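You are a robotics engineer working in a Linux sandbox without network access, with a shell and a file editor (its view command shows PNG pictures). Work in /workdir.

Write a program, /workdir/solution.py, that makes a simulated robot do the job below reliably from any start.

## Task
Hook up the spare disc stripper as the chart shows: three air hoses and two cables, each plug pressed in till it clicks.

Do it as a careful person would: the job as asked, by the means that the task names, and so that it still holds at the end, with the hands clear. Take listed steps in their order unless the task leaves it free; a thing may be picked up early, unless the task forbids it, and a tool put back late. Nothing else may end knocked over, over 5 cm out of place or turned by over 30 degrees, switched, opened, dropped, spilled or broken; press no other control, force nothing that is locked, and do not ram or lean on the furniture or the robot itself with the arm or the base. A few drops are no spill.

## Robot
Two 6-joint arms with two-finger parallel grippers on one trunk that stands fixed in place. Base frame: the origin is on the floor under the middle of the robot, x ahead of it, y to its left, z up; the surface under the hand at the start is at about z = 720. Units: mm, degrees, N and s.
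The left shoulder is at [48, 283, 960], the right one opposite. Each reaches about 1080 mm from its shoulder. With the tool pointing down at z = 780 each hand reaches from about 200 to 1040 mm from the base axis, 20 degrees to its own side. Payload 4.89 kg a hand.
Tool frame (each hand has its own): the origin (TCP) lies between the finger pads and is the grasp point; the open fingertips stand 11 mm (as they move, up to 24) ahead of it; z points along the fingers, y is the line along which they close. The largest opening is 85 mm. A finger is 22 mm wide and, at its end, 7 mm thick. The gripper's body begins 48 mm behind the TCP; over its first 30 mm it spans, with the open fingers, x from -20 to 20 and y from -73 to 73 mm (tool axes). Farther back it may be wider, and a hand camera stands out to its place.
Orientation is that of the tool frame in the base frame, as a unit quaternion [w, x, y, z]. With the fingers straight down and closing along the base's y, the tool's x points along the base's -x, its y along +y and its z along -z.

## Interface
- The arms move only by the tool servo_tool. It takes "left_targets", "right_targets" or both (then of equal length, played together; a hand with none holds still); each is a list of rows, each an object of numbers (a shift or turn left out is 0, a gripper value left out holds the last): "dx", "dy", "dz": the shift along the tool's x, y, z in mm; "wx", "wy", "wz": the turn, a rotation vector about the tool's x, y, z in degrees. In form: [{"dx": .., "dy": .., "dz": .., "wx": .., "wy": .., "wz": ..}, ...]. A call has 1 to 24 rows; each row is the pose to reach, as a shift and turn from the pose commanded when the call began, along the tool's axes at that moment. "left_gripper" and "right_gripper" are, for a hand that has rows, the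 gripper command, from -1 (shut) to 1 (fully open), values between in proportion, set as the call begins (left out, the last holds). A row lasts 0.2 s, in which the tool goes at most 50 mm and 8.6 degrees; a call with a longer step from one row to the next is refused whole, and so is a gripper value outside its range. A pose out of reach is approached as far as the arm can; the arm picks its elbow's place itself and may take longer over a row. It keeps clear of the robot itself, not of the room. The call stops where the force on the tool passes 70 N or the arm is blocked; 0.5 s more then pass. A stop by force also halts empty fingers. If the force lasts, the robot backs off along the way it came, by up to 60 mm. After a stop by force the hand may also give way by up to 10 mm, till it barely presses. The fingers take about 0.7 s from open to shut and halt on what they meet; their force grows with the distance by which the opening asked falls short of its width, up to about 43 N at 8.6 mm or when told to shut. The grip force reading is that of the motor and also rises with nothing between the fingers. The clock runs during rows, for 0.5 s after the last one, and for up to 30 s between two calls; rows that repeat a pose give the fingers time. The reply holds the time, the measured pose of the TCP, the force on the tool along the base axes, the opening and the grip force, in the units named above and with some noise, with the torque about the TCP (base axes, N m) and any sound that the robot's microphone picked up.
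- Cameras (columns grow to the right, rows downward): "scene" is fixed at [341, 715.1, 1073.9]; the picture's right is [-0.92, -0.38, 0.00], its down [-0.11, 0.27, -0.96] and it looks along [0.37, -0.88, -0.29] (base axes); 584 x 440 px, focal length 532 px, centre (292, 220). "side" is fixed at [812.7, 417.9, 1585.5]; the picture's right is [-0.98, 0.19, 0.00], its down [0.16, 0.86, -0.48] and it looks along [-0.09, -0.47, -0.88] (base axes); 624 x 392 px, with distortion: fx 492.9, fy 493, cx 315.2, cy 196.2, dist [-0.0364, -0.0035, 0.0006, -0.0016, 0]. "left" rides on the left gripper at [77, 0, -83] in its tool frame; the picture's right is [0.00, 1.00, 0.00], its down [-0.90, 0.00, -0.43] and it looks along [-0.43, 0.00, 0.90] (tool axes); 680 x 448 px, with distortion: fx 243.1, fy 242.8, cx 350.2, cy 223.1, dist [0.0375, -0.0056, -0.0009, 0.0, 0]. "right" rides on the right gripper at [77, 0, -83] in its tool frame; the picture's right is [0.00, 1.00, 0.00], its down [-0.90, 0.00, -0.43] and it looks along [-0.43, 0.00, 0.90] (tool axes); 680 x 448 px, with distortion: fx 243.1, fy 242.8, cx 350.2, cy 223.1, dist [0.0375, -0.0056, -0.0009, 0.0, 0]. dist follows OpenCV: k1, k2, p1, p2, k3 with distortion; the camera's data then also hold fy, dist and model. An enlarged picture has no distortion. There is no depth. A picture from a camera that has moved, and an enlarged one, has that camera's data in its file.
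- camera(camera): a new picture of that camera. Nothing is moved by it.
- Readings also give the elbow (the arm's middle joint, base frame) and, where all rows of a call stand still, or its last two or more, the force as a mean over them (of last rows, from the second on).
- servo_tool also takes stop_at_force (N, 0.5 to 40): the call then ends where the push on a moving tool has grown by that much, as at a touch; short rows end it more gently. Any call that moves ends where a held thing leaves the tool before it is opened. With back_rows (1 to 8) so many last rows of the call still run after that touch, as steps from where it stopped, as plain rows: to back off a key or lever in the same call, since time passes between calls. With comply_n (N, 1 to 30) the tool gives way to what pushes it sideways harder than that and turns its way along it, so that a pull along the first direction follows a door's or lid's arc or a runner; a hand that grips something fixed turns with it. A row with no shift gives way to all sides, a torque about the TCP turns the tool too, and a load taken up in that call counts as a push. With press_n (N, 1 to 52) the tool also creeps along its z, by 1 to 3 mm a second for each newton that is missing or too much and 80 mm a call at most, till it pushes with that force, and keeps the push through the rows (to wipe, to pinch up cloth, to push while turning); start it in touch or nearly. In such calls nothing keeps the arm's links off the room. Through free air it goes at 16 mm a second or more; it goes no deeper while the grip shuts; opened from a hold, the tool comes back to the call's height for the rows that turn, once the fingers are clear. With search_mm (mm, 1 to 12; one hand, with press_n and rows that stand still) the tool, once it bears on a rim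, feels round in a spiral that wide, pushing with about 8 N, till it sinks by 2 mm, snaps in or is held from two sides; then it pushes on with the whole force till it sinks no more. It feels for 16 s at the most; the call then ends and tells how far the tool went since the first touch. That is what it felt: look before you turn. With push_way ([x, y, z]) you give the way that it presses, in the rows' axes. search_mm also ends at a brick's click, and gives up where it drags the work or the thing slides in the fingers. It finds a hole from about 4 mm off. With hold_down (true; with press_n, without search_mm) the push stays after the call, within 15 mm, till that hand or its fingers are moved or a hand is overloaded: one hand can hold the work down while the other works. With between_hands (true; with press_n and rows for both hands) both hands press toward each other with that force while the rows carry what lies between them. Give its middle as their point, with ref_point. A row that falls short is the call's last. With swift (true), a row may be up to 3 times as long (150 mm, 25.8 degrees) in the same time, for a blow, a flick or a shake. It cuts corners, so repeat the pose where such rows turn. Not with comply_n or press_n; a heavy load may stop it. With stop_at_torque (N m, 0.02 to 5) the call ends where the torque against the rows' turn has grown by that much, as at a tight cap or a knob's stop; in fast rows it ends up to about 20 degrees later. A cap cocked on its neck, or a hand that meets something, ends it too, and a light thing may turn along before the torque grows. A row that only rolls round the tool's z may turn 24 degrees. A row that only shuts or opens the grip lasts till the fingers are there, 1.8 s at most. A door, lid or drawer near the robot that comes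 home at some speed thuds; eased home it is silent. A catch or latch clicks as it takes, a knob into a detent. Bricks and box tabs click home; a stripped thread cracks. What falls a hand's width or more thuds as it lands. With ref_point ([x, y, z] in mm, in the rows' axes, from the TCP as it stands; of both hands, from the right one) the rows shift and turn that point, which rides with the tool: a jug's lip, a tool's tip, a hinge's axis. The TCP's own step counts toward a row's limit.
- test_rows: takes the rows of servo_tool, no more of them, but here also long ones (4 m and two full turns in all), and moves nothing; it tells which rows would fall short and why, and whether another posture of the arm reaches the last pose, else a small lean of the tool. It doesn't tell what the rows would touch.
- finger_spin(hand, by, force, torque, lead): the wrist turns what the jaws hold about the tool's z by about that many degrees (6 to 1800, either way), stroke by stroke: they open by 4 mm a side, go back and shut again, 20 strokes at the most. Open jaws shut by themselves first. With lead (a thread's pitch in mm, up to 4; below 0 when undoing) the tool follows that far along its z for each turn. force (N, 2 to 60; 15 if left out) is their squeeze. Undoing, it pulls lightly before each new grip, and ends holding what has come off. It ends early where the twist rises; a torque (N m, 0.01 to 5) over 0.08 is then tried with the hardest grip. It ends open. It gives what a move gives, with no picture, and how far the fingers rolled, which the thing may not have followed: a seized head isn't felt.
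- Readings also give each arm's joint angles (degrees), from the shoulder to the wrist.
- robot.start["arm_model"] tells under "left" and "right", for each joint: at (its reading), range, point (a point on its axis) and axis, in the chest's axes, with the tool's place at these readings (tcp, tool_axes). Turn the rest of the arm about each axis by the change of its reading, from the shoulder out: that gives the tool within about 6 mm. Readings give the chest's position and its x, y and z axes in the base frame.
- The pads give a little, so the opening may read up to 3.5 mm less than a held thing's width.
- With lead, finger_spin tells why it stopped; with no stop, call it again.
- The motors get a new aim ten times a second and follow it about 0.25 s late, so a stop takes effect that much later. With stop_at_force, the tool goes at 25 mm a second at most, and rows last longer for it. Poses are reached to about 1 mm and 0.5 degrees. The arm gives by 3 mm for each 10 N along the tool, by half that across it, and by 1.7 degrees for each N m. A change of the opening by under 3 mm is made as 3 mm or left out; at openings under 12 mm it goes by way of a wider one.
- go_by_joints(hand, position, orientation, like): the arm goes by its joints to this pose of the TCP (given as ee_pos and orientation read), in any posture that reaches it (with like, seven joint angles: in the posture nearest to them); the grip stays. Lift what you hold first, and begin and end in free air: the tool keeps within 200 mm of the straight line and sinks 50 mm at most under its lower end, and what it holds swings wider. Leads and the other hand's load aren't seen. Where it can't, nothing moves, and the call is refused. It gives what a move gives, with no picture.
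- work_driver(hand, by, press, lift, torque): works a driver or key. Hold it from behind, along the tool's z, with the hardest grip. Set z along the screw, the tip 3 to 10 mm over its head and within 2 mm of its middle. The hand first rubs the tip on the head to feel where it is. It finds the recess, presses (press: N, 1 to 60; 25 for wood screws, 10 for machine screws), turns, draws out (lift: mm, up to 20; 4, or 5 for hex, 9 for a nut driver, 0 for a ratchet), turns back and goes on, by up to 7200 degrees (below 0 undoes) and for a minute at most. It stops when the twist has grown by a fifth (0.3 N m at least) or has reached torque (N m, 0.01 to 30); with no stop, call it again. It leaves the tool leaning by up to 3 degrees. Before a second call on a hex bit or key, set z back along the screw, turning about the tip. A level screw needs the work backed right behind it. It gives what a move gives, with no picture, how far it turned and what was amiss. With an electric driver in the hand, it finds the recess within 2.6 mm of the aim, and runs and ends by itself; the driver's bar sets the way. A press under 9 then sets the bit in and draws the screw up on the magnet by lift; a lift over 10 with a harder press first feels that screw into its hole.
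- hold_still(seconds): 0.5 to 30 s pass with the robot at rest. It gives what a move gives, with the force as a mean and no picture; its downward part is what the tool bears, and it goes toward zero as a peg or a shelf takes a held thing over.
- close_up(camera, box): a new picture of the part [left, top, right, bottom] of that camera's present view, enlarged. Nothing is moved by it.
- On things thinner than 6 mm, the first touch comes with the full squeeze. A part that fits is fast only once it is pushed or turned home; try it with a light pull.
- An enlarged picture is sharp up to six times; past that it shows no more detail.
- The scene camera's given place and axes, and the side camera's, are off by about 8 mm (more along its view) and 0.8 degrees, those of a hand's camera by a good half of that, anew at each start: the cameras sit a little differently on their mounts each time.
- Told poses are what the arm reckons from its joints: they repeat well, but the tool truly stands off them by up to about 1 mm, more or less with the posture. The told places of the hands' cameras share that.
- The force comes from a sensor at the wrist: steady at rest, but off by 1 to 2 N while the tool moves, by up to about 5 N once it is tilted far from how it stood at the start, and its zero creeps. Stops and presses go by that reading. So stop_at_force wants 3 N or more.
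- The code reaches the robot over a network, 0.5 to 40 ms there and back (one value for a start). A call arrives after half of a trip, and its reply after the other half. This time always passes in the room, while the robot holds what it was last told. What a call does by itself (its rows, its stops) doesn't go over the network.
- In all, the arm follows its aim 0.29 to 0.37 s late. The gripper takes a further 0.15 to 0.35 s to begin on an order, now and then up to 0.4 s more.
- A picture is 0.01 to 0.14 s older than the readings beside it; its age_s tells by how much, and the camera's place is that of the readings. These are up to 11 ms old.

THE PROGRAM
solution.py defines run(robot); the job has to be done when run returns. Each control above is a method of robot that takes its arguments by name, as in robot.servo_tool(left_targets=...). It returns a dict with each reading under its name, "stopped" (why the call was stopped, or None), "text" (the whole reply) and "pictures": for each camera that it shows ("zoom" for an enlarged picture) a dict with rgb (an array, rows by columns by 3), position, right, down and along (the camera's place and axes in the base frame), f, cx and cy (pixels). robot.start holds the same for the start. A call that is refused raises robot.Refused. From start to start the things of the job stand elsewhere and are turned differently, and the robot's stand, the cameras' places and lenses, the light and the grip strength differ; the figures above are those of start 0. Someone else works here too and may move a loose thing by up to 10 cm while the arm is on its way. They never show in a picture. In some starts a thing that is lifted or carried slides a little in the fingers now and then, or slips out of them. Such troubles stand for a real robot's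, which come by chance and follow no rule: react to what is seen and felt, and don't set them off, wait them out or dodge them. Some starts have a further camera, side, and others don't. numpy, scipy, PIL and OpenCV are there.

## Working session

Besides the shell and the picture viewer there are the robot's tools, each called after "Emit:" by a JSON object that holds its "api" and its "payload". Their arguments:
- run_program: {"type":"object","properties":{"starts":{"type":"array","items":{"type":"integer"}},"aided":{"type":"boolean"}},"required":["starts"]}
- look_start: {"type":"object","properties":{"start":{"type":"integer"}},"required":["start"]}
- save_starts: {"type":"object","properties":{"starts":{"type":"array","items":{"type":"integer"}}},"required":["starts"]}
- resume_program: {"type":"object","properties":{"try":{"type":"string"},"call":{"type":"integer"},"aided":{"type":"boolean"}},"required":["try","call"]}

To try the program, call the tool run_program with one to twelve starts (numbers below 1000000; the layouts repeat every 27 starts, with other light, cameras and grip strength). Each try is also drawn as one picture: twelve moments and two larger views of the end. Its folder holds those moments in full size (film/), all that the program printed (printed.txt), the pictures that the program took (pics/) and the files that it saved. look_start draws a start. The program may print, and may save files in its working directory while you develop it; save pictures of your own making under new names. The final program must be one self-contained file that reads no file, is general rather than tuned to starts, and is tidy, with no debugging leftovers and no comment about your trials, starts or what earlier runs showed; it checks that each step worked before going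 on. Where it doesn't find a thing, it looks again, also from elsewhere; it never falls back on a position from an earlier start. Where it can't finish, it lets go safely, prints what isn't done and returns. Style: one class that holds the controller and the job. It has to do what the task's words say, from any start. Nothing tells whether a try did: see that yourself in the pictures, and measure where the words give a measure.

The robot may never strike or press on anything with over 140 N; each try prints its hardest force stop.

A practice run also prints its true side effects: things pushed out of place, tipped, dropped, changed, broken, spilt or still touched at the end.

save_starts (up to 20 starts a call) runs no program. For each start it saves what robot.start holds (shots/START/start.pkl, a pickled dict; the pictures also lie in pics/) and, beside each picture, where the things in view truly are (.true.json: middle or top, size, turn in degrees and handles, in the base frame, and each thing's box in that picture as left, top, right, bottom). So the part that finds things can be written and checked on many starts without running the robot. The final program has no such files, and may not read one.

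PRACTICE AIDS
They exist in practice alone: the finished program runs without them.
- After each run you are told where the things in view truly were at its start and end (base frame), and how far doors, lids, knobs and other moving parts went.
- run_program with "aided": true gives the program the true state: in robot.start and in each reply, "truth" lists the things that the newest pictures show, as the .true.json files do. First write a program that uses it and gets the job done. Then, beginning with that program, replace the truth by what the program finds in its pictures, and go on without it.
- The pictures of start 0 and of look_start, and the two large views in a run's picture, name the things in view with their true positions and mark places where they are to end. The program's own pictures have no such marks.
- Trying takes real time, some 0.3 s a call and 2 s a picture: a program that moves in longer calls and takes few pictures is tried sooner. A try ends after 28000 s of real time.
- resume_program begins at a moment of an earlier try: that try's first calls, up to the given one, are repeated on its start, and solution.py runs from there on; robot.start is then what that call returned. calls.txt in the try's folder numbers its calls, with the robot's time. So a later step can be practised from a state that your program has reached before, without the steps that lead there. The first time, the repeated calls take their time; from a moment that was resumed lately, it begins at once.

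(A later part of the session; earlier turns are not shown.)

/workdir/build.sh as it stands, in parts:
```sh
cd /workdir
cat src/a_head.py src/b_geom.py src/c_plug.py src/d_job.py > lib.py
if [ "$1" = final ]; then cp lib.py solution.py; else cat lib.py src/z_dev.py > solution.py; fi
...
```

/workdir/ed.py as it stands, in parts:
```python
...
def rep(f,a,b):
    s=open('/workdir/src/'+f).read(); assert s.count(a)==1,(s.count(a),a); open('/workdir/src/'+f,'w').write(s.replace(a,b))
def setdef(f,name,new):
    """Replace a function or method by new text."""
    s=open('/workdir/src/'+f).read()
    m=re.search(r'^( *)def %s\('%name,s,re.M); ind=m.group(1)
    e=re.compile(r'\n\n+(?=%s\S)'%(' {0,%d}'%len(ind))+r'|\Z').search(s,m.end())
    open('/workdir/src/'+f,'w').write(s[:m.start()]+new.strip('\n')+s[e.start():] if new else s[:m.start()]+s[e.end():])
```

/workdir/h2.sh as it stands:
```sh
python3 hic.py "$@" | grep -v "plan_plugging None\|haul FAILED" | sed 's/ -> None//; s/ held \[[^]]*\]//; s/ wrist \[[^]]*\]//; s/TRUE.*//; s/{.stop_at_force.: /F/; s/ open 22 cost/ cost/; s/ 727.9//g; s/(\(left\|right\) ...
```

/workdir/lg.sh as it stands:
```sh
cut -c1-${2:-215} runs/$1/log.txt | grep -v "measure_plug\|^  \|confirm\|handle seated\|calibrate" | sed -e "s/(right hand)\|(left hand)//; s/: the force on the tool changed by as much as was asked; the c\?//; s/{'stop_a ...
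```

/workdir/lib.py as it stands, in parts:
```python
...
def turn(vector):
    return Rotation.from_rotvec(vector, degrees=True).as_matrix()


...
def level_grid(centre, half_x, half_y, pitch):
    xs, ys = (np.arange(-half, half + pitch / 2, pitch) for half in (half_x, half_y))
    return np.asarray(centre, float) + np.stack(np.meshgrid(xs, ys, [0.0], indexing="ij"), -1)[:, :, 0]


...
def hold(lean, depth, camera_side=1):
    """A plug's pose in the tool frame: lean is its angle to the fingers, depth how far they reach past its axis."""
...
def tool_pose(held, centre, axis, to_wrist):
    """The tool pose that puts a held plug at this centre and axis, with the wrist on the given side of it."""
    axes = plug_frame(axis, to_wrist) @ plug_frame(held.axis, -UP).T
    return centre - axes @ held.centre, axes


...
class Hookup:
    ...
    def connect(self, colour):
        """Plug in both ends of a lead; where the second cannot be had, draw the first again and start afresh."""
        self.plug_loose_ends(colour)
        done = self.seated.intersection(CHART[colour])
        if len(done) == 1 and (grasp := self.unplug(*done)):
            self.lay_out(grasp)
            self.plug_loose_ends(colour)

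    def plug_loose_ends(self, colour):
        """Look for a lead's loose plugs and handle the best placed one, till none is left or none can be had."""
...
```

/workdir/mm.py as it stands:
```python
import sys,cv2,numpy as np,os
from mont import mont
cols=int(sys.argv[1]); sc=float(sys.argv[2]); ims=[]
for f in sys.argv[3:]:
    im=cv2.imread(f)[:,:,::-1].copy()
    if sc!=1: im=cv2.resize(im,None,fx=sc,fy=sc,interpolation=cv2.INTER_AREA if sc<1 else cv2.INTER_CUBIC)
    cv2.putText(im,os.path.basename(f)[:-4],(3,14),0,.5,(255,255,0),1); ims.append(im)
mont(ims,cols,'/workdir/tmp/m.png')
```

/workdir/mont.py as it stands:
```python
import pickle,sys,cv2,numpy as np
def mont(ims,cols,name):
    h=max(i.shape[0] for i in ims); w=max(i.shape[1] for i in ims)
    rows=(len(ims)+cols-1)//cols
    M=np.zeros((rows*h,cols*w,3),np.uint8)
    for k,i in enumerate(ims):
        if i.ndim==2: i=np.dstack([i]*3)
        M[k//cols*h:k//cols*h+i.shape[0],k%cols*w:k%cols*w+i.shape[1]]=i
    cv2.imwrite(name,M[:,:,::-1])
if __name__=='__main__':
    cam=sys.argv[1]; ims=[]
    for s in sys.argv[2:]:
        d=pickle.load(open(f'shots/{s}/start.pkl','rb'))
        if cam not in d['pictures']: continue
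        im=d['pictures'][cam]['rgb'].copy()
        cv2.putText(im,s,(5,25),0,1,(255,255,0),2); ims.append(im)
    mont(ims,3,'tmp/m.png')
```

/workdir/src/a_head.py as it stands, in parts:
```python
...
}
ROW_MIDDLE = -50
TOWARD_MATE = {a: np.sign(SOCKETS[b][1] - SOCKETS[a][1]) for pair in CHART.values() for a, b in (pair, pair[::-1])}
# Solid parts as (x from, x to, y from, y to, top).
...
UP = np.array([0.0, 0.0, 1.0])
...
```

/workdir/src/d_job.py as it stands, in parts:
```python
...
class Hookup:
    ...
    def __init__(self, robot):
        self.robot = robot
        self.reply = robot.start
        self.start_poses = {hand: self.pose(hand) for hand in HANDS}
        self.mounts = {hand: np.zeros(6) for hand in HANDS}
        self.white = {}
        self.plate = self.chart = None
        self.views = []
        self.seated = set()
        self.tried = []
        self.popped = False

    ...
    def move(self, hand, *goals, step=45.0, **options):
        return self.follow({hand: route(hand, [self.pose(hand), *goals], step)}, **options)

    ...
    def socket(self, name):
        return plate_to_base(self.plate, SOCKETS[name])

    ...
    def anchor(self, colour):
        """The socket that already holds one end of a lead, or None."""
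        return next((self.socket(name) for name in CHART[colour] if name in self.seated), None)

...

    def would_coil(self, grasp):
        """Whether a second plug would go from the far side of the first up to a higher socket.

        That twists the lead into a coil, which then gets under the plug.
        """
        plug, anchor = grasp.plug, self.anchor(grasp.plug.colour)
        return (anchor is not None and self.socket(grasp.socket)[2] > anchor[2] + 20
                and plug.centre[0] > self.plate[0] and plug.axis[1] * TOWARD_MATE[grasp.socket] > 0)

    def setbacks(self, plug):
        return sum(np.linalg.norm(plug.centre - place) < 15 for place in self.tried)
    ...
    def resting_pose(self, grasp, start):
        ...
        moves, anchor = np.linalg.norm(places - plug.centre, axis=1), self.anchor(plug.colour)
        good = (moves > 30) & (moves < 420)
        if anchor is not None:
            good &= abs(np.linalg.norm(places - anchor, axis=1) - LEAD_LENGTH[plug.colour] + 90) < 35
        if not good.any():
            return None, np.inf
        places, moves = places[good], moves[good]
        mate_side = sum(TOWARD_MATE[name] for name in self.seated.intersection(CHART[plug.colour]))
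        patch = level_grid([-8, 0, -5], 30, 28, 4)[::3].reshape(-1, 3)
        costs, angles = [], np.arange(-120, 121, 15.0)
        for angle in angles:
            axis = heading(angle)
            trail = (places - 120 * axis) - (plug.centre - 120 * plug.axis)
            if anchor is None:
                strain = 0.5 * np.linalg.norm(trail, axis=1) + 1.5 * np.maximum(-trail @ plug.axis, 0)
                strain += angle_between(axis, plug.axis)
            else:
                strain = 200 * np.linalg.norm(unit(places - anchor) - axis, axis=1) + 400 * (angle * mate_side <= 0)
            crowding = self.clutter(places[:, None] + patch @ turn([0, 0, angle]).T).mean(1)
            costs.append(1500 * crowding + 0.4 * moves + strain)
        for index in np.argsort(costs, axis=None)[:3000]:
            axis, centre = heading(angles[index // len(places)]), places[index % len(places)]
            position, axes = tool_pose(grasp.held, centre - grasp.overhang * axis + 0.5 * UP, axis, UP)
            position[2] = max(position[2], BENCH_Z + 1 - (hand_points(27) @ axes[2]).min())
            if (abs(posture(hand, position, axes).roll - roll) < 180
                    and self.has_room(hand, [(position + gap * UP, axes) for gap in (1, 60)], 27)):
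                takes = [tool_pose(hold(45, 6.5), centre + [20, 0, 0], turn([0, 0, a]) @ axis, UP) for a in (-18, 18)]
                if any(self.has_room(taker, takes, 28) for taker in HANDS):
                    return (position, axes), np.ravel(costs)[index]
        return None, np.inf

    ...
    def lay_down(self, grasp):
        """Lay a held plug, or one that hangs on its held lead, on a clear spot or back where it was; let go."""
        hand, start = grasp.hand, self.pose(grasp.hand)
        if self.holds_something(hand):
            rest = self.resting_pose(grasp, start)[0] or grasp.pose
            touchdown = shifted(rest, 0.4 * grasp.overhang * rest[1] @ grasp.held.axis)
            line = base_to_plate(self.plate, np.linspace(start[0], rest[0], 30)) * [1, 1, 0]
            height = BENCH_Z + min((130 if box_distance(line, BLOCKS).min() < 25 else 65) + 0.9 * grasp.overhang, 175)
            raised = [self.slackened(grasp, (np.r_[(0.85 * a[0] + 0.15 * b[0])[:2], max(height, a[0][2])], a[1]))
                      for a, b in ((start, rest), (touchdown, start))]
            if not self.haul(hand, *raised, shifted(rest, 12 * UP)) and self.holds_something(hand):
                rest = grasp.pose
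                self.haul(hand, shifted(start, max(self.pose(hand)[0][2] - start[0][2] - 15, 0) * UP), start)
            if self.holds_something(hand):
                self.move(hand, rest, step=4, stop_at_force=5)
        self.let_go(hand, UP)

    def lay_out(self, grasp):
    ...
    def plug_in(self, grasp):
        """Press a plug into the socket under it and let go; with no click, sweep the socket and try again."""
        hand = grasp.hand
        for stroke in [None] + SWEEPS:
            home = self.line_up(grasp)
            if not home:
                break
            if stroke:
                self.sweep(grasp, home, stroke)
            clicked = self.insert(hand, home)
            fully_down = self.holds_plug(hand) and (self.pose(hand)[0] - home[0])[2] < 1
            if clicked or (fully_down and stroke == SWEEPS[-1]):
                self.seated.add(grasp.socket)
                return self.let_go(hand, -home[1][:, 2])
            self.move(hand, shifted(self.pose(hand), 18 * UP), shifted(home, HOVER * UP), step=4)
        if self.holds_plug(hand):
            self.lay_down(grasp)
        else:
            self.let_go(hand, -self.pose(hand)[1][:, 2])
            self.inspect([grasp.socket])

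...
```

Emit:
{"api": "resume_program", "payload": {"try": "050_start680794", "call": 64, "aided": true}}

```text
start 680794: the program ran to its end; ended at 216 s after 54 calls; force stops 0; side effects: none; picture: runs/054_start680794/film.png
truly, at the start (base frame, mm): blue hose middle [597.0, -113.0, 723.0]; blue hose plug middle [602.0, 57.0, 728.0], turned -1.0 degrees; blue hose plug middle [598.0, -284.0, 728.0], turned -177.0 degrees; red hose middle [807.0, -143.0, 723.0]; red hose plug middle [804.0, 42.0, 728.0], turned -177.0 degrees; red hose plug middle [813.0, -328.0, 728.0], turned 1.0 degrees; green hose middle [824.0, 76.0, 725.0]; green hose plug middle [818.0, 249.0, 728.0], turned 8.0 degrees; green hose plug middle [736.0, 8.0, 750.0], turned 44.0 degrees; grey cable middle [899.0, -21.0, 732.0]; grey cable plug middle [883.0, 171.0, 728.0], turned -163.0 degrees; grey cable plug middle [863.0, -210.0, 728.0], turned -23.0 degrees; yellow cable middle [906.0, -98.0, 723.0]; yellow cable plug middle [908.0, 57.0, 728.0], turned -7.0 degrees; yellow cable plug middle [904.0, -253.0, 728.0], turned -37.0 degrees
truly, at the end (base frame, mm): blue hose middle [651.0, 171.0, 753.0]; blue hose plug middle [510.0, 138.0, 728.0], turned -79.0 degrees; blue hose plug middle [676.0, 200.0, 757.0], turned -177.0 degrees; red hose middle [807.0, -143.0, 723.0]; red hose plug middle [804.0, 42.0, 728.0], turned -177.0 degrees; red hose plug middle [813.0, -328.0, 728.0], turned 1.0 degrees; green hose middle [824.0, 76.0, 725.0]; green hose plug middle [818.0, 249.0, 728.0], turned 8.0 degrees; green hose plug middle [736.0, 8.0, 750.0], turned 44.0 degrees; grey cable middle [899.0, -21.0, 732.0]; grey cable plug middle [883.0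, 171.0, 728.0], turned -163.0 degrees; grey cable plug middle [863.0, -210.0, 728.0], turned -23.0 degrees; yellow cable middle [906.0, -98.0, 723.0]; yellow cable plug middle [908.0, 57.0, 728.0], turned -7.0 degrees; yellow cable plug middle [904.0, -253.0, 728.0], turned -37.0 degrees; hook-up chart middle [1053.0, 39.0, 853.0], turned -92.0 degrees
```

```bash
cd /workdir && R=$(ls -d runs/*680794 | tail -1); sh lg.sh $(basename $R) 130 | grep -v resting; python3 mm.py 3 0.7 $(ls $R/v*.png | head -2) $(ls $R/v*.png | tail -2)
```

```text
[104 c65] look_in_hand [ 1.5 -0.1 27.1] lean 47.8 open 15.6 base [674.9 197.9 785.5] tilt 1.5 TRUE [([508 230 728] -99,
[117 c72] insert False off [ 0.4 -0.3 3.7] 
[119 c74] look_in_hand [ 1.5 -0. 26.8] lean 47.7 open 15.6 base [674.1 197.9 784. ] tilt 0.7 TRUE [([509 230 728] -97,
[128 c77] sweep ((0 16) (0 -30)) 
[131 c80] servo right {'press_n': 9} [657.4 200.4 781.2] [0.4 -0.7 3.2] open 15.6 stopped in row 3 : it sank a
[144 c86] insert False off [1.2 0.7 3.4] 
[147 c88] look_in_hand [ 1.3 -0.1 26. ] lean 49 open 15.6 base [674.3 197.7 784.8] tilt 2.2 TRUE [([510 229 728] -101
[155 c91] sweep ((0 -16) (0 30)) 
[159 c94] servo right {'press_n': 9} [655.2 198.2 781.9] [0.8 -1.5 3.6] open 15.6 stopped in row 3 : it sank a
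[183 c100] insert False off [-1.7 -1.8 5.3] 
[186 c102] look_in_hand [ 0.2 -0.2 26.8] lean 43.8 open 15.6 base [676.7 197.9 785.3] tilt 4.7 TRUE [([516 180 728] -86
[193 c105] sweep ((-22 0) (28 0)) 
[201 c111] servo right {} [656.6 199.1 775.7] [2.8 -0.9 22.5] open 15.6 None ['heard: snap']
[205 c112] insert True off [ 0.2 -0.6 -0.7] 
[216 c118] END ['A' 'B' 'COIL' 'EYE' 'IN' 'OPEN' 'OUT' 'P' 'SHUT'] real 115
```

View /workdir/tmp/m.png

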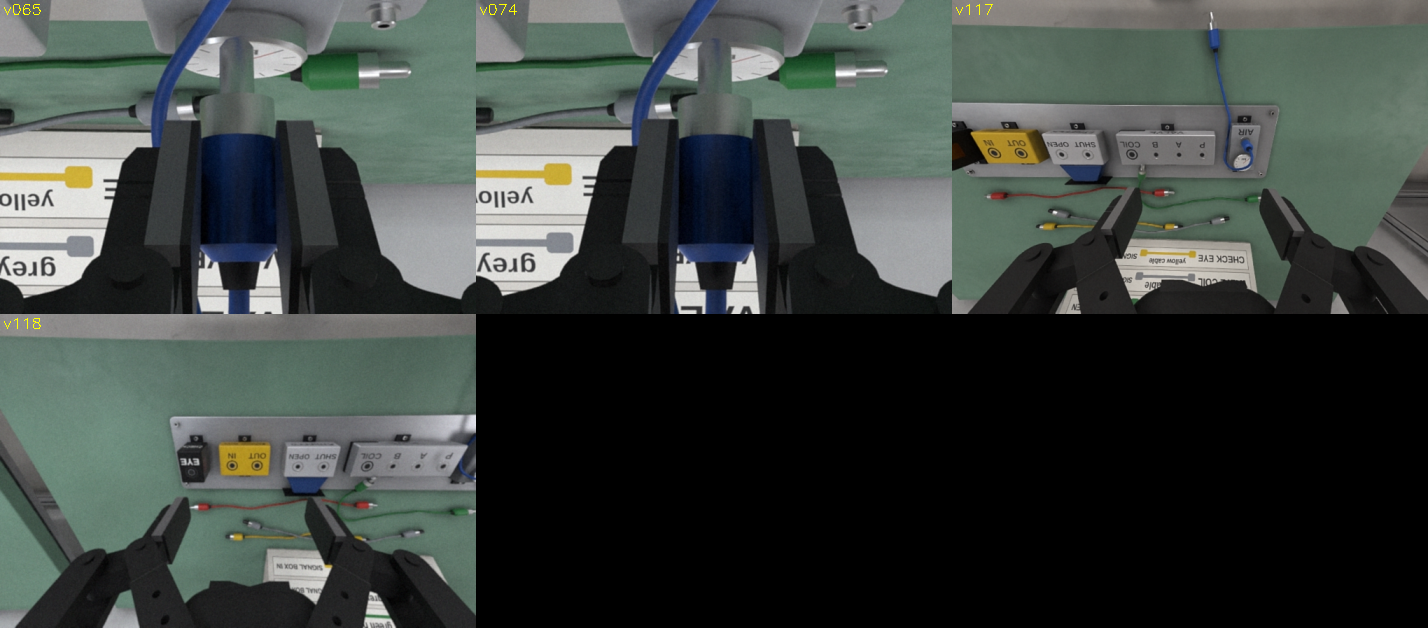

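```bash
cd /workdir && python3 - <<'E'
from ed import *
setdef('d_job.py','would_coil','''
    def would_coil(self, grasp):
        """Whether a second plug would go from the far side of the first to a socket at the end of the row.

        That winds the lead round the first plug, and the coil then lies on a socket.
        """
        plug, behind = grasp.plug, grasp.plug.centre[0] > self.plate[0]
        return (self.anchor(plug.colour) is not None and grasp.socket in END_SOCKETS
                and plug.axis[1] * TOWARD_MATE[grasp.socket] > (0 if behind else 0.45))
''')
rep('a_head.py','ROW_MIDDLE = -50\n','ROW_MIDDLE, END_SOCKETS = -50, ("AIR", "EYE")\n')
rep('d_job.py','''takes = [tool_pose(hold(45, 6.5), centre + [20, 0, 0], turn([0, 0, a]) @ axis, UP) for a in (-18, 18)]
''','''takes = [tool_pose(hold(45, 6.5), centre + [20, 0, 0], turn([0, 0, swing]) @ axis, UP)
                         for swing in (-18, 0, 18)]
''')
rep('d_job.py','strain = 200 * np.linalg.norm','strain = 600 * np.linalg.norm')
rep('d_job.py','''        self.tried = []
''','''        self.tried, self.laid = [], []
''')
rep('d_job.py','''        patch = level_grid([-8, 0, -5], 30, 28, 4)[::3].reshape(-1, 3)
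''','''        repeats = sum(np.linalg.norm(places - place, axis=1) < 70 for place in self.laid)
        patch = level_grid([-8, 0, -5], 30, 28, 4)[::3].reshape(-1, 3)
''')
rep('d_job.py','costs.append(1500 * crowding + 0.4 * moves + strain)','costs.append(1500 * crowding + 0.4 * moves + 120 * repeats + strain)')
rep('d_job.py','''                self.move(hand, rest, step=4, stop_at_force=5)
''','''                self.move(hand, rest, step=4, stop_at_force=5)
                self.laid.append(rest[0] + rest[1] @ grasp.held.centre)
''')
rep('d_job.py','''                self.seated.add(grasp.socket)
                return self.let_go''','''                self.seated.add(grasp.socket)
                self.laid.clear()
                return self.let_go''')
E
sh build.sh; sh h2.sh 050_start691796 | cut -c1-110 | sed -n 1,70p
```

```text
1475 lines
== 050_start691796
[155 c104] find_plugs red 1 ['[773 133] h98'] 
[155 c104] plan_shifting left [773 133] h98 lean 90 cost 42 
[203 c132] servo left {} [840 135 748] [-0 -3 0] open 5 row 1 : the force on the tool passed its limit at 70 N
[191 c125] plan_plugging left [849 154] h66 -> A lean 45 cost 5 
[205 c132] pick False open 5 
[339 c213] insert False off [0 0 4] 
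[350 c218] sweep (-22 28) 
[361 c225] insert False off [-1 -0 4] 
[373 c230] sweep (16 -45) 
[466 c315] find_plugs grey 1 [] 
[466 c315] plan_shifting None 
[480 c320] servo right {} [681 -151 812] [1 4 0] open 15 None ['heard: pop']
[483 c320] unplug ('OUT') True 
[552 c336] inspect {} ['A' 'AIR' 'B' 'OPEN' 'P' 'SHUT'] 
[603 c369] plan_plugging left [793 -63 734] h-121 e23 -> OUT lean 53 cost 10 
[614 c372] pick False open 22 
[625 c380] find_plugs grey 1 ['[842 -45 733] h-14 e21'] 
[625 c380] plan_shifting right [842 -45 733] h-14 e21 lean 105 cost 12 
[664 c400] find_plugs grey 1 ['[859 -83 734] h-23 e23'] 
[664 c400] plan_shifting right [859 -83 734] h-23 e23 lean 105 cost 11 
[702 c420] find_plugs grey 1 ['[816 -81. 734] h-150 e22'] 
[702 c420] plan_shifting right [816 -81. 734] h-150 e22 lean 105 cost 11 
[738 c439] find_plugs grey 1 ['[ 821 -106] h-162'] 
[738 c439] plan_shifting right [ 821 -106] h-162 lean 90 cost 8 
[773 c458] find_plugs grey 1 ['[ 799 -109 731] h-159 e11'] 
[773 c458] plan_shifting right [ 799 -109 731] h-159 e11 lean 105 cost 11 
[807 c477] find_plugs grey 1 ['[ 851 -177] h-140'] 
[807 c477] plan_shifting right [ 851 -177] h-140 lean 90 cost 9 
[844 c496] find_plugs grey 1 ['[826 -90] h-162'] 
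[844 c496] plan_shifting right [826 -90] h-162 lean 90 cost 8 
[861 c506] servo right F8} [844 -97 789] [0 0 0] open 0 row 6 : the held thing left the tool []
[872 c514] find_plugs grey 1 ['[841 -72] h-155'] 
[872 c514] plan_shifting right [841 -72] h-155 lean 90 cost 8 
[908 c533] find_plugs grey 1 ['[826 -69. 734] h-146 e21'] 
[908 c533] plan_shifting right [826 -69. 734] h-146 e21 lean 105 cost 11 
[944 c552] find_plugs grey 1 ['[828 -99] h-158'] 
[944 c552] plan_shifting right [828 -99] h-158 lean 90 cost 88 
[972 c566] servo right {} [697 -170 950] [1 0 0] open 26 None ['heard: thud']
[980 c573] find_plugs yellow 2 ['[932 242] h96' '[986 -62] h-75'] 
[980 c573] plan_shifting left [932 242] h96 lean 90 cost 30 
[1063 c619] find_plugs yellow 1 ['[835 -80 732] h69 e-26'] 
[1063 c619] plan_shifting left [835 -80 732] h69 e-26 lean 90 cost 116 
[1099 c638] find_plugs yellow 1 ['[830 -93] h76 e-14'] 
[1099 c638] plan_shifting right [830 -93] h76 e-14 lean 90 cost 158 
[1185 c689] inspect {} ['A' 'AIR' 'B' 'COIL' 'EYE' 'IN' 'OPEN' 'P' 'SHUT'] 
[1188 c693] find_plugs grey 1 ['[750 332] h40'] 
[1188 c693] plan_shifting left [750 332] h40 lean -90 cost 81 
[1221 c711] find_plugs grey 1 ['[858. 278] h6'] 
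[1221 c711] plan_shifting left [858. 278] h6 lean -90 cost 58 
[1251 c729] find_plugs grey 1 ['[895 244] h-11'] 
[1251 c729] plan_shifting left [895 244] h-11 lean -90 cost 59 
[1283 c747] find_plugs grey 1 ['[843 288] h12'] 
[1283 c747] plan_shifting left [843 288] h12 lean -90 cost 59 
[1314 c765] find_plugs grey 1 ['[895 243] h-13'] 
[1314 c765] plan_shifting left [895 243] h-13 lean -90 cost 99 
[1346 c783] find_plugs grey 1 ['[843 289] h10'] 
[1346 c783] plan_shifting left [843 289] h10 lean -90 cost 99 
[1378 c801] find_plugs grey 1 ['[895 243] h-15'] 
[1378 c801] plan_shifting left [895 243] h-15 lean -90 cost 139 
[1409 c819] find_plugs grey 1 ['[843 290] h10'] 
[1409 c819] plan_shifting left [843 290] h10 lean -90 cost 139 
[1441 c837] find_plugs grey 1 ['[895 243] h-16'] 
[1441 c837] plan_shifting left [895 243] h-16 lean -90 cost 179 
[1474 c855] find_plugs grey 1 ['[843 289] h10'] 
[1474 c855] plan_shifting left [843 289] h10 lean -90 cost 179 
[1489 c865] servo left F8} [881 251 773] [1 -0 0] open 0 row 11 : the held thing left the tool []
[1503 c872] find_plugs grey 1 ['[860 275] h4'] 
[1503 c872] plan_shifting left [860 275] h4 lean -90 cost 101 
[1593 c926] END [] real 1827
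```

```bash
cd /workdir && cat > resume.cfg <<'E'
[dict(state='050_start691796/state_395.pkl',call=395,start=691796,code='self.plug_loose_ends("grey")'),
dict(state='050_start691796/state_707.pkl',call=707,start=691796,code='self.plug_loose_ends("grey")'),
dict(state='050_start428232/state_45.pkl',call=45,start=428232,code='self.connect("blue"); self.connect("red")')]
E
```

```text
(no output)
```

Emit:
{"api": "resume_program", "payload": {"try": "050_start691796", "call": 395, "aided": true}}

```text
start 691796: the program ran to its end; ended at 956 s after 161 calls; force stops 1, the hardest at 70 N; side effects: none; picture: runs/055_start691796/film.png
truly, at the start (base frame, mm): blue hose middle [583.0, 13.0, 723.0]; blue hose plug middle [584.0, 183.0, 728.0], turned -1.0 degrees; blue hose plug middle [582.0, -157.0, 728.0], turned 180.0 degrees; red hose middle [790.0, -70.0, 723.0]; red hose plug middle [773.0, 113.0, 728.0], turned 1.0 degrees; red hose plug middle [806.0, -252.0, 728.0], turned -179.0 degrees; green hose middle [818.0, 74.0, 723.0]; green hose plug middle [821.0, 246.0, 728.0], turned 159.0 degrees; green hose plug middle [851.0, -103.0, 728.0], turned 3.0 degrees; grey cable middle [798.0, 71.0, 728.0]; grey cable plug middle [874.0, 249.0, 728.0], turned 150.0 degrees; grey cable plug middle [773.0, -121.0, 728.0], turned -2.0 degrees; yellow cable middle [959.0, 84.0, 723.0]; yellow cable plug middle [957.0, 239.0, 728.0], turned -177.0 degrees; yellow cable plug middle [961.0, -71.0, 728.0], turned -8.0 degrees
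truly, at the end (base frame, mm): blue hose middle [669.0, 178.0, 775.0]; blue hose plug middle [698.0, 174.0, 763.0], turned 14.0 degrees; blue hose plug middle [676.0, 250.0, 757.0], turned 166.0 degrees; red hose middle [731.0, 22.0, 814.0]; red hose plug middle [698.0, 131.0, 763.0], turned -75.0 degrees; red hose plug middle [698.0, -32.0, 765.0], turned 166.0 degrees; green hose middle [746.0, -10.0, 814.0]; green hose plug middle [698.0, 90.0, 763.0], turned -15.0 degrees; green hose plug middle [698.0, -78.0, 765.0], turned -172.0 degrees; grey cable middle [697.0, -44.0, 856.0]; grey cable plug middle [698.0, 46.0, 763.0], turned -13.0 degrees; grey cable plug middle [698.0, -152.0, 761.0], turned -130.0 degrees; yellow cable middle [753.0, 465.0, 723.0]; yellow cable plug middle [651.0, 583.0, 728.0], turned -134.0 degrees; yellow cable plug middle [853.0, 346.0, 728.0], turned 40.0 degrees; hook-up chart middle [1097.0, 16.0, 853.0], turned -87.0 degrees
```

Emit:
{"api": "resume_program", "payload": {"try": "050_start691796", "call": 707, "aided": true}}

```text
start 691796: the program ran to its end; ended at 1592 s after 215 calls; force stops 2, the hardest at 75 N; side effects: none; picture: runs/056_start691796/film.png
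truly, at the start (base frame, mm): blue hose middle [583.0, 13.0, 723.0]; blue hose plug middle [584.0, 183.0, 728.0], turned -1.0 degrees; blue hose plug middle [582.0, -157.0, 728.0], turned 180.0 degrees; red hose middle [790.0, -70.0, 723.0]; red hose plug middle [773.0, 113.0, 728.0], turned 1.0 degrees; red hose plug middle [806.0, -252.0, 728.0], turned -179.0 degrees; green hose middle [818.0, 74.0, 723.0]; green hose plug middle [821.0, 246.0, 728.0], turned 159.0 degrees; green hose plug middle [851.0, -103.0, 728.0], turned 3.0 degrees; grey cable middle [798.0, 71.0, 728.0]; grey cable plug middle [874.0, 249.0, 728.0], turned 150.0 degrees; grey cable plug middle [773.0, -121.0, 728.0], turned -2.0 degrees; yellow cable middle [959.0, 84.0, 723.0]; yellow cable plug middle [957.0, 239.0, 728.0], turned -177.0 degrees; yellow cable plug middle [961.0, -71.0, 728.0], turned -8.0 degrees
truly, at the end (base frame, mm): blue hose middle [669.0, 178.0, 775.0]; blue hose plug middle [698.0, 174.0, 763.0], turned 14.0 degrees; blue hose plug middle [676.0, 250.0, 757.0], turned 166.0 degrees; red hose middle [733.0, 22.0, 805.0]; red hose plug middle [698.0, 131.0, 763.0], turned -75.0 degrees; red hose plug middle [698.0, -32.0, 765.0], turned 166.0 degrees; green hose middle [746.0, -10.0, 801.0]; green hose plug middle [698.0, 90.0, 763.0], turned -15.0 degrees; green hose plug middle [698.0, -78.0, 765.0], turned -172.0 degrees; grey cable middle [833.0, 7.0, 781.0]; grey cable plug middle [698.0, 46.0, 763.0], turned -13.0 degrees; grey cable plug middle [978.0, -60.0, 728.0], turned 0.0 degrees; yellow cable middle [962.0, 107.0, 723.0]; yellow cable plug middle [937.0, 260.0, 728.0], turned -24.0 degrees; yellow cable plug middle [997.0, -45.0, 728.0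], turned 12.0 degrees; hook-up chart middle [1098.0, 16.0, 853.0], turned -87.0 degrees
```

Emit:
{"api": "resume_program", "payload": {"try": "050_start428232", "call": 45, "aided": true}}

```text
start 428232: the program ran to its end; ended at 275 s after 130 calls; force stops 0; side effects: none; picture: runs/057_start428232/film.png
truly, at the start (base frame, mm): blue hose middle [593.0, 116.0, 723.0]; blue hose plug middle [586.0, 286.0, 728.0], turned 2.0 degrees; blue hose plug middle [596.0, -54.0, 728.0], turned -180.0 degrees; red hose middle [745.0, -3.0, 726.0]; red hose plug middle [609.0, 12.0, 733.0], turned 116.0 degrees; red hose plug middle [782.0, -156.0, 728.0], turned -178.0 degrees; green hose middle [795.0, 134.0, 723.0]; green hose plug middle [800.0, 319.0, 728.0], turned -179.0 degrees; green hose plug middle [781.0, -50.0, 728.0], turned -13.0 degrees; grey cable middle [910.0, 11.0, 723.0]; grey cable plug middle [863.0, 201.0, 728.0], turned -165.0 degrees; grey cable plug middle [956.0, -178.0, 728.0], turned -161.0 degrees; yellow cable middle [951.0, 161.0, 723.0]; yellow cable plug middle [949.0, 316.0, 728.0], turned -177.0 degrees; yellow cable plug middle [953.0, 6.0, 728.0], turned -8.0 degrees
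truly, at the end (base frame, mm): blue hose middle [669.0, 249.0, 772.0]; blue hose plug middle [698.0, 224.0, 763.0], turned 15.0 degrees; blue hose plug middle [676.0, 300.0, 757.0], turned 131.0 degrees; red hose middle [738.0, 94.0, 772.0]; red hose plug middle [698.0, 182.0, 763.0], turned 18.0 degrees; red hose plug middle [698.0, 18.0, 765.0], turned -167.0 degrees; green hose middle [772.0, 172.0, 732.0]; green hose plug middle [809.0, 351.0, 728.0], turned -22.0 degrees; green hose plug middle [778.0, -9.0, 728.0], turned -163.0 degrees; grey cable middle [910.0, 11.0, 723.0]; grey cable plug middle [863.0, 201.0, 728.0], turned -165.0 degrees; grey cable plug middle [956.0, -178.0, 728.0], turned -161.0 degrees; yellow cable middle [951.0, 161.0, 723.0]; yellow cable plug middle [949.0, 316.0, 728.0], turned -177.0 degrees; yellow cable plug middle [953.0, 6.0, 728.0], turned -8.0 degrees
```

```bash
cd /workdir; for R in $(ls runs | tail -3); do echo == $R; sh lg.sh $R 130 | grep -v "look_in_hand\|pick True\|snap\|None *$" | sed 's/TRUE.*//; s/held.*lean/lean/' ; done
```

```text
== 055_start691796
[664 c400] find_plugs grey 1 ['[859.7 -83.6 734.6] h-23 e23'] 
[664 c400] resting_pose [ 865.4 -139.4 748. ] cost 93 
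[664 c400] resting_pose [ 865.4 -139.4 748. ] cost 93 
[664 c400] resting_pose [854. 199.8 748. ] cost 585 
[664 c400] plan_shifting right [859.7 -83.6 734.6] h-23 e23 -> None lean 105 wrist [-0.37 0.15 0.92] ope
[683 c410] resting_pose [ 865.2 -139.5 748.2] cost 93 
[698 c415] lay_down done 
[701 c420] find_plugs grey 1 ['[809.9 -76.3 734.2] h-153 e22'] 
[701 c420] resting_pose [ 808.1 -197.6 748. ] cost 161 
[701 c420] resting_pose [831.8 223.6 748.3] cost 621 
[701 c420] resting_pose [854.6 200.4 748.3] cost 583 
[701 c420] plan_shifting right [809.9 -76.3 734.2] h-153 e22 -> None lean 105 wrist [0.33 0.17 0.93] ope
[717 c429] resting_pose [ 808.4 -197.2 747.5] cost 161 
[717 c430] servo right F8 [809.7 -193.7 762.3] [0.9 1 2.7] open 0 stopped in row 16 : th
[724 c430] haul FAILED 
[731 c433] lay_down done 
[735 c438] find_plugs grey 1 ['[ 803.5 -101.5 727.9] h-174 e0'] 
[735 c438] resting_pose [ 806.8 -192.5 746. ] cost 151 
[735 c438] resting_pose [854. 199.8 748. ] cost 594 
[735 c438] resting_pose [853. 189.1 748. ] cost 666 
[735 c438] plan_shifting right [ 803.5 -101.5 727.9] h-174 e0 -> None lean 90 wrist [0 0 1] open 
[749 c447] resting_pose [ 806.9 -192. 745.9] cost 151 
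[755 c449] servo right F5 [806.9 -191.8 756.7] [0.8 0.2 0.2] open 15.2 stopped in row 3 : th
[763 c452] lay_down done 
[767 c457] find_plugs grey 1 ['[ 775.8 -169.6 729. ] h-163 e5'] 
[767 c457] resting_pose [ 865.5 -127.4 748. ] cost 225 
[767 c457] resting_pose [831.8 235.6 748.3] cost 650 
[767 c457] resting_pose [854.6 200.4 748.3] cost 623 
[767 c457] plan_shifting right [ 775.8 -169.6 729. ] h-163 e5 -> None lean 105 wrist [0.08 0.03 1] op
[783 c466] resting_pose [ 865.6 -127. 747.9] cost 225 
[798 c471] lay_down done 
[802 c476] find_plugs grey 1 ['[817.2 -86.9 727.9] h-162 e0'] 
[802 c476] resting_pose [ 806.8 -192.5 746. ] cost 277 
[802 c476] resting_pose [854. 199.8 748. ] cost 587 
[802 c476] resting_pose [866. 235.8 748. ] cost 602 
[802 c476] plan_shifting right [817.2 -86.9 727.9] h-162 e0 -> None lean 90 wrist [0 0 1] open 22 
[817 c485] resting_pose [ 807.3 -192.7 745.8] cost 277 
[832 c490] lay_down done 
[836 c495] find_plugs grey 1 ['[976.5 -41. 727.9] h-77 e0'] 
[836 c495] plan_plugging left [976.5 -41. 727.9] h-77 e0 -> OUT lean 37 wrist [0 0 1] open 22 cos
[847 c498] pick False open 21.6 
[858 c506] find_plugs grey 1 ['[976.5 -40.7 727.9] h-77 e0'] 
[858 c506] plan_plugging left [976.5 -40.7 727.9] h-77 e0 -> OUT lean 37 wrist [0 0 1] open 22 cos
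[868 c509] pick False open 22 
[878 c517] find_plugs grey 1 ['[976.3 -40.7 727.9] h-77 e0'] 
[878 c517] resting_pose [ 804.4 -183.8 748.7] cost 443 
[878 c517] resting_pose [ 816.4 -183.8 748.7] cost 460 
[878 c517] plan_shifting left [976.3 -40.7 727.9] h-77 e0 -> None lean 45 wrist [-0.09 -0.02 1] open 2
[897 c526] resting_pose [ 803.7 -183.8 747.8] cost 443 
[897 c527] servo left F8 [895.6 -93.1 788.6] [0.9 -0.1 0.7] open 0 stopped in row 7 : the h
[902 c527] haul FAILED 
[909 c530] lay_down done 
[912 c535] find_plugs grey 1 ['[978.2 106.3 727.9] h-43 e0'] 
[912 c535] plan_plugging left [978.2 106.3 727.9] h-43 e0 -> OUT lean 53 wrist [0 0 1] open 22 cos
[950 c553] insert True off [ 0.1 -0.1 -0.3] 
[956 c556] END ['EYE' 'IN'] real 321
== 056_start691796
[1212 c712] find_plugs grey 1 ['[810.8 -81.3 731.2] h-158 e13'] 
[1212 c712] resting_pose [865.5 -91.4 748. ] cost 120 
[1212 c712] resting_pose [831.8 271.6 748.3] cost 602 
[1212 c712] resting_pose [854.6 200.4 748.3] cost 585 
[1212 c712] plan_shifting right [810.8 -81.3 731.2] h-158 e13 -> None lean 105 wrist [0.21 0.08 0.97] op
[1227 c721] resting_pose [865.4 -91.6 747.9] cost 120 
[1242 c726] lay_down done 
[1245 c731] find_plugs grey 1 ['[849.3 -90.5 727.9] h-144 e0'] 
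[1245 c731] resting_pose [ 806.8 -192.5 746. ] cost 158 
[1245 c731] resting_pose [ 806.8 -192.5 746. ] cost 158 
[1245 c731] resting_pose [809.1 259.1 748.3] cost 686 
[1245 c731] resting_pose [854.6 200.4 748.3] cost 587 
[1245 c731] plan_shifting right [849.3 -90.5 727.9] h-144 e0 -> None lean 90 wrist [0 0 1] open 22
[1263 c740] resting_pose [ 807.1 -192.3 746.6] cost 158 
[1274 c745] servo right {} [698.7 -168.9 950.1] [0.9 0 0.3] open 26.8 None ['heard: thud']
[1279 c745] lay_down done 
[1288 c759] find_plugs grey 1 ['[946. -93.4 727.9] h-101 e0'] 
[1288 c759] resting_pose [853.5 -91.3 748. ] cost 236 
[1288 c759] resting_pose [853.5 -91.3 748. ] cost 236 
[1288 c759] plan_shifting right [946. -93.4 727.9] h-101 e0 -> None lean 105 wrist [0 0 1] open 2
[1304 c768] resting_pose [853.2 -91.1 747.8] cost 236 
[1320 c773] lay_down done 
[1323 c778] find_plugs grey 1 ['[842.8 -92.3 727.9] h-158 e0'] 
[1323 c778] resting_pose [ 806.8 -192.5 746. ] cost 277 
[1323 c778] resting_pose [831.4 270.9 748. ] cost 606 
[1323 c778] resting_pose [854. 199.8 748. ] cost 588 
[1323 c778] plan_shifting right [842.8 -92.3 727.9] h-158 e0 -> None lean 90 wrist [0 0 1] open 22
[1340 c787] resting_pose [ 807.1 -191.8 746.1] cost 277 
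[1351 c792] servo right {} [697.8 -169.8 950.2] [1.7 0 0] open 26.8 None ['heard: thud']
[1356 c792] lay_down done 
[1359 c797] find_plugs grey 1 ['[955.2 -87. 727.9] h-96 e0'] 
[1359 c797] resting_pose [ 843.2 -127.1 748.3] cost 408 
[1359 c797] resting_pose [ 843.2 -127.1 748.3] cost 408 
[1359 c797] plan_shifting right [955.2 -87. 727.9] h-96 e0 -> None lean 120 wrist [0 0 1] open 22
[1371 c802] servo right F6 [956.1 -82.3 755.8] [1.8 1.6 4.4] open 22 stopped in row 6 : th
[1373 c803] pick False open 22 
[1383 c811] find_plugs grey 1 ['[955. -86.9 727.9] h-96 e-0'] 
[1383 c811] resting_pose [ 843.2 -127.1 748.3] cost 408 
[1383 c811] resting_pose [ 843.2 -127.1 748.3] cost 408 
[1383 c811] plan_shifting right [955. -86.9 727.9] h-96 e-0 -> None lean 120 wrist [-0 -0 1] open
[1402 c820] resting_pose [ 842.6 -125.7 748.1] cost 408 
[1418 c825] lay_down done 
[1422 c830] find_plugs grey 1 ['[968.9 -64.5 727.9] h-87 e0'] 
[1422 c830] resting_pose [ 806.8 -192.5 752. ] cost 435 
[1422 c830] resting_pose [ 806.8 -192.5 752. ] cost 435 
[1422 c830] plan_shifting right [968.9 -64.5 727.9] h-87 e0 -> None lean 105 wrist [-0.21 -0.01 0.98] op
[1434 c835] servo right F6 [962.9 -53.3 754.8] [1.2 2.2 2.1] open 21.6 stopped in row 6 : th
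[1439 c838] resting_pose [ 806.8 -192.5 752. ] cost 435 
[1439 c839] servo right F8 [944.7 -62 798.7] [2.1 1.9 1.8] open 0 stopped in row 1 : the
[1440 c839] haul FAILED 
[1447 c842] lay_down done 
[1451 c847] find_plugs grey 1 ['[976.3 -62.2 727.9] h-90 e0'] 
[1451 c847] resting_pose [ 806.8 -192.5 752. ] cost 438 
[1451 c847] resting_pose [ 806.8 -192.5 752. ] cost 438 
[1451 c847] plan_shifting right [976.3 -62.2 727.9] h-90 e0 -> None lean 105 wrist [-0.21 -0 0.98] ope
[1462 c852] servo right F6 [971.1 -51.4 754.8] [0.9 1.8 3.3] open 22 stopped in row 6 : th
[1468 c857] servo right F5 [970.8 -51.9 754.1] [1.4 1.5 2.3] open 14 stopped in row 11 : t
[1482 c865] find_plugs grey 1 ['[970.2 -61.1 727.9] h-86 e0'] 
[1482 c865] resting_pose [ 806.8 -192.5 752. ] cost 436 
[1482 c865] resting_pose [ 806.8 -192.5 752. ] cost 436 
[1482 c865] resting_pose [ 804.4 -183.8 750.7] cost 436 
[1482 c865] resting_pose [ 816.4 -183.8 750.7] cost 453 
[1482 c865] plan_shifting right [970.2 -61.1 727.9] h-86 e0 -> None lean 105 wrist [-0.21 -0.02 0.98] op
[1499 c874] resting_pose [ 806.2 -191.8 753.1] cost 436 
[1517 c879] lay_down done 
[1521 c884] find_plugs grey 1 ['[ 849.9 -191.9 727.9] h-137 e0'] 
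[1521 c884] resting_pose [849.7 -87.5 746. ] cost 479 
[1521 c884] resting_pose [849.7 -87.5 746. ] cost 479 
[1521 c884] plan_shifting right [ 849.9 -191.9 727.9] h-137 e0 -> None lean 90 wrist [0 0 1] open
[1537 c893] resting_pose [849.5 -87. 746.9] cost 479 
[1552 c898] lay_down done 
[1556 c903] find_plugs grey 1 ['[838. -92.5 727.9] h-162 e0'] 
[1556 c903] resting_pose [ 806.8 -192.5 746. ] cost 516 
[1556 c903] resting_pose [854. 199.8 748. ] cost 588 
[1556 c903] resting_pose [866.1 247.8 748. ] cost 617 
[1556 c903] plan_shifting right [838. -92.5 727.9] h-162 e0 -> None lean 90 wrist [0 0 1] open 22
[1571 c912] resting_pose [ 806.9 -192.3 746.2] cost 516 
[1582 c917] servo right {} [696.5 -169.9 950.1] [0.9 -0.2 0.1] open 26.8 None ['heard: thud']
[1586 c917] lay_down done 
[1590 c922] find_plugs grey 1 ['[977.7 -59.3 727.9] h-90 e0'] 
[1590 c922] END ['OUT'] real 380
== 057_start428232
[72 c50] find_plugs blue 1 ['[567.2 -6.4 727.9] h-111 e0'] 
[72 c50] plan_plugging right [567.2 -6.4 727.9] h-111 e0 -> AIR lean 45 wrist [0 0 1] open 22 cos
[72 c50] resting_pose [564.2 59.9 746.2] cost 562 
[72 c50] resting_pose [564.2 59.9 746.2] cost 562 
[72 c50] resting_pose [589. 399.7 746.2] cost 240 
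[72 c50] resting_pose [622.2 398.5 746.2] cost 282 
[72 c50] plan_shifting left [567.2 -6.4 727.9] h-111 e0 -> None lean 90 wrist [0 0 1] open 22 cos
[88 c59] resting_pose [590.5 399.3 745.7] cost 240 
[114 c65] lay_down done 
[117 c69] find_plugs blue 1 ['[585.2 405.4 727.9] h130 e0'] 
[117 c69] plan_plugging left [585.2 405.4 727.9] h130 e0 -> AIR lean 45 wrist [0 0 1] open 22 cost
[148 c86] insert True off [ 0.1 0.1 -0.2] 
[162 c102] find_plugs red 2 ['[ 808.5 -160.9 727.9] h-80 e0' '[607.5 94.8 731.9] h155 e-11'] 
[162 c102] plan_plugging left [607.5 94.8 731.9] h155 e-11 -> A lean 45 wrist [-0.17 0.08 0.98] open 22
[174 c110] servo left {} [615.8 90.9 797.6] [1.2 2.1 1] open 0 stopped in row 5 : the held thing left the t
[176 c110] pick False open 0 
[190 c127] find_plugs red 2 ['[ 867.4 -133.5 727.9] h-60 e0' '[597.8 80.6 729.2] h164 e-13'] 
[190 c127] plan_plugging left [597.8 80.6 729.2] h164 e-13 -> A lean 45 wrist [-0.22 0.06 0.97] open 22
[220 c144] insert True off [-0.7 0.4 -0.2] 
[230 c152] find_plugs red 1 ['[814. -65.1 727.9] h-62 e0'] 
[230 c152] plan_plugging right [814. -65.1 727.9] h-62 e0 -> SHUT lean 53 wrist [0.08 0.04 1] open 22
[258 c167] servo right {'press_n': 9} [676 17.4 788.6] [-0.9 1.1 0.1] open 15.3 stopped in row 3 : it sank a
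[269 c172] insert True off [-1.1 -0.9 -1.2] 
[276 c175] END ['B' 'COIL' 'EYE' 'IN' 'OPEN' 'OUT'] real 249
```

```bash
cd /workdir && A=runs/055_start691796; B=runs/056_start691796; ls $A/v*.png | xargs -n1 basename | tr '\n' ' ' | cut -c1-400; python3 mm.py 3 0.75 $A/v398.png $A/v418.png $A/v455.png $B/v729.png $B/v748.png $B/v882.png; grep -n "force on the tool passed" $B/log.txt runs/050_start691796/log.txt | cut -c1-150; cat $B/printed.txt | head
```

```text
v397.png v398.png v399.png v400.png v404.png v407.png v410.png v417.png v418.png v419.png v420.png v423.png v426.png v429.png v435.png v436.png v437.png v438.png v441.png v444.png v447.png v454.png v455.png v456.png v457.png v460.png v463.png v466.png v473.png v474.png v475.png v476.png v479.png v482.png v485.png v492.png v493.png v494.png v495.png v498.png v503.png v504.png v505.png v506.png v509
runs/050_start691796/log.txt:79:[203 c132]     servo left {} [840.1, 135.6, 748.4] [-0.2, -3.7, 0.1] open 5.2 stopped in row 1 (left hand): the force 
```

View /workdir/tmp/m.png

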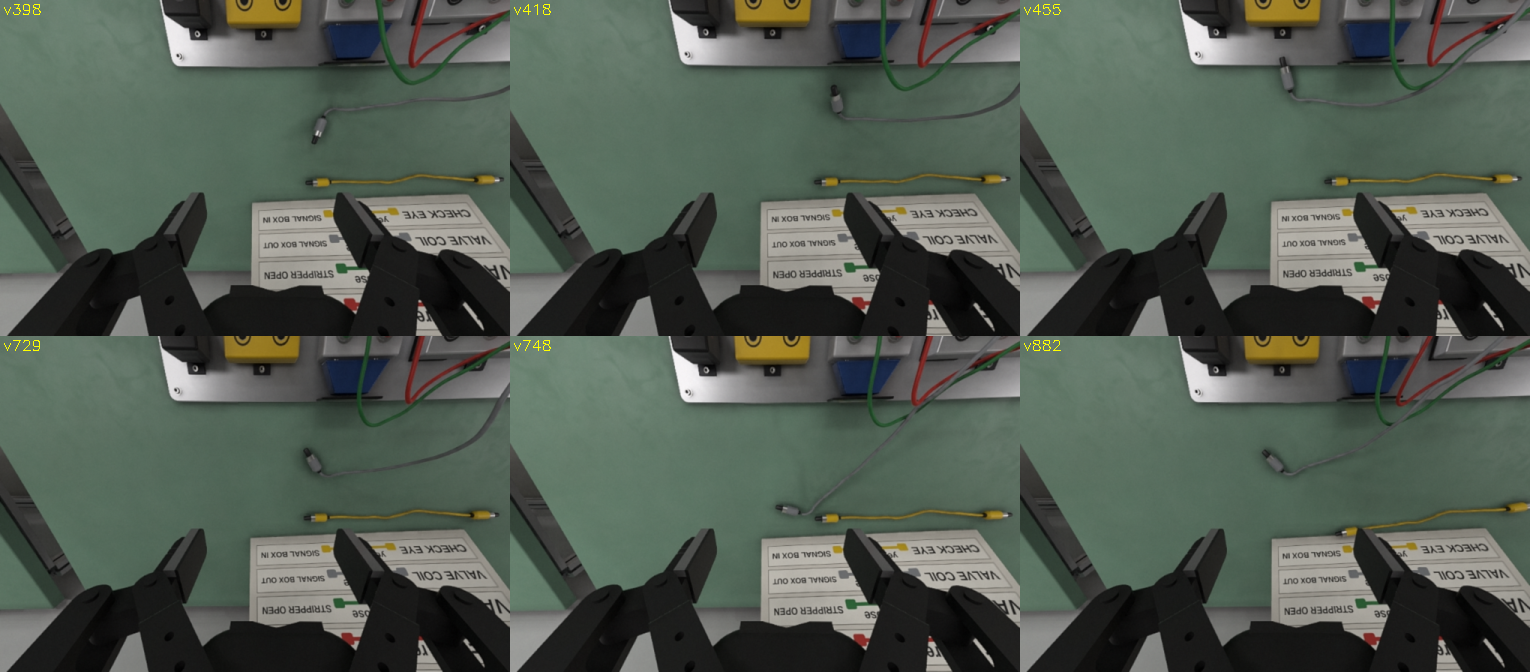

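```bash
cd /workdir && python3 - <<'E'
from ed import *
rep('d_job.py','axis=1) < 70 for place in self.laid','axis=1) < 130 for place in self.laid')
rep('d_job.py','120 * repeats','160 * repeats')
E
sh build.sh; grep -l "passed its limit" runs/*/log.txt; grep -h "passed its limit" runs/0[1-9]*/log.txt | cut -c1-130; R=runs/050_start691796; awk '/^12[89] |^13[0-3] /,/^$/' $R/texts.txt | grep -v "right_\|chest\|elbow\|joint\|orientation" | cut -c1-300 | sed -n 1,60p; python3 mm.py 3 0.75 $R/v125.png $R/v128.png $R/v131.png
```

```text
1475 lines
runs/048_start344421/log.txt
runs/050_start691796/log.txt
[367 c244]     servo left {} [805.3, 83.1, 751.9] [0.6, 0.4, 3.1] open 3.2 stopped in row 1 (left hand): the force on the tool pas
[203 c132]     servo left {} [840.1, 135.6, 748.4] [-0.2, -3.7, 0.1] open 5.2 stopped in row 1 (left hand): the force on the tool 
128 close_up {'camera': 'left', 'box': [273, 211, 440, 321]} 
 4.09 times; it has an f, cx and cy of its own
129 servo_tool {'left_targets': (2, [-20.1, -0.6, 20.4, -0.3, 0.0, 0.3])} 
 t: 201.2
left_ee_pos: [841.2, 136.0, 763.3]
left_wrist_force: [-0.6, -2.7, 0.2]
left_moment: [0.26, -0.01, 0.05]
left_opening: 22.4
left_finger_force: 0.1
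130 servo_tool {'left_targets': (6, [-12.1, -0.4, 12.2, -0.0, 0.0, -0.1]), 'stop_at_force': 6} 
 t: 203.0
left_ee_pos: [840.9, 136.7, 746.2]
left_wrist_force: [-1.5, -2.4, 0.0]
left_moment: [0.25, -0.12, -0.04]
left_opening: 22.4
left_finger_force: 0.2
131 close_up {'camera': 'left', 'box': [249, 180, 469, 325]} 
 3.11 times; it has an f, cx and cy of its own
132 servo_tool {'left_targets': (3, [0]), 'left_gripper': -1.0} 
 t: 205.4
left_ee_pos: [840.1, 135.6, 748.4]
left_wrist_force: [-0.2, -3.7, 0.1]
left_mean force: [-2.85, -4.49, 3.59]
left_moment: [0.32, 0.07, 0.1]
left_opening: 5.2
left_finger_force: 32.7
heard: thud
stops so far: 1, the hardest at 70 N
stopped in row 1 (left hand): the force on the tool passed its limit at 70 N (the readings are from after the stop); the commanded pose is now the measured one
133 servo_tool {'left_targets': (3, [0]), 'left_gripper': -0.3647058823529412} 
 t: 207.0
left_ee_pos: [838.7, 135.9, 748.3]
left_wrist_force: [-1.2, -2.2, -0.2]
left_mean force: [-1.1, -2.4, 0.06]
left_moment: [0.25, -0.08, -0.04]
left_opening: 27.2
left_finger_force: 0.1
stops so far: 1, the hardest at 70 N
134 servo_tool {'left_targets': (4, [32.3, 0.1, -31.4, -0.0, 0.0, 0.0])} 
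 t: 208.4
left_ee_pos: [839.0, 135.9, 793.4]
left_wrist_force: [-1.0, -2.7, -0.1]
left_moment: [0.29, -0.06, -0.01]
left_opening: 27.2
left_finger_force: 0.0
stops so far: 1, the hardest at 70 N
135 servo_tool {'left_targets': (21, [94.4, -142.3, -128.0, 45.3, -29.3, -107.0])} 
 t: 213.2
left_ee_pos: [698.2, 169.7, 949.9]
left_wrist_force: [0.3, -0.8, 0.3]
left_moment: [0.11, 0.05, 0.01]
left_opening: 27.2
left_finger_force: 0.0
stops so far: 1, the hardest at 70 N
 t: 216.9
left_ee_pos: [857.6, 171.1, 949.3]
left_wrist_force: [-0.2, -0.4, -0.1]
left_mean force: [-0.09, -0.38, -0.36]
left_moment: [0.05, -0.01, 0.01]
left_opening: 85.2
```

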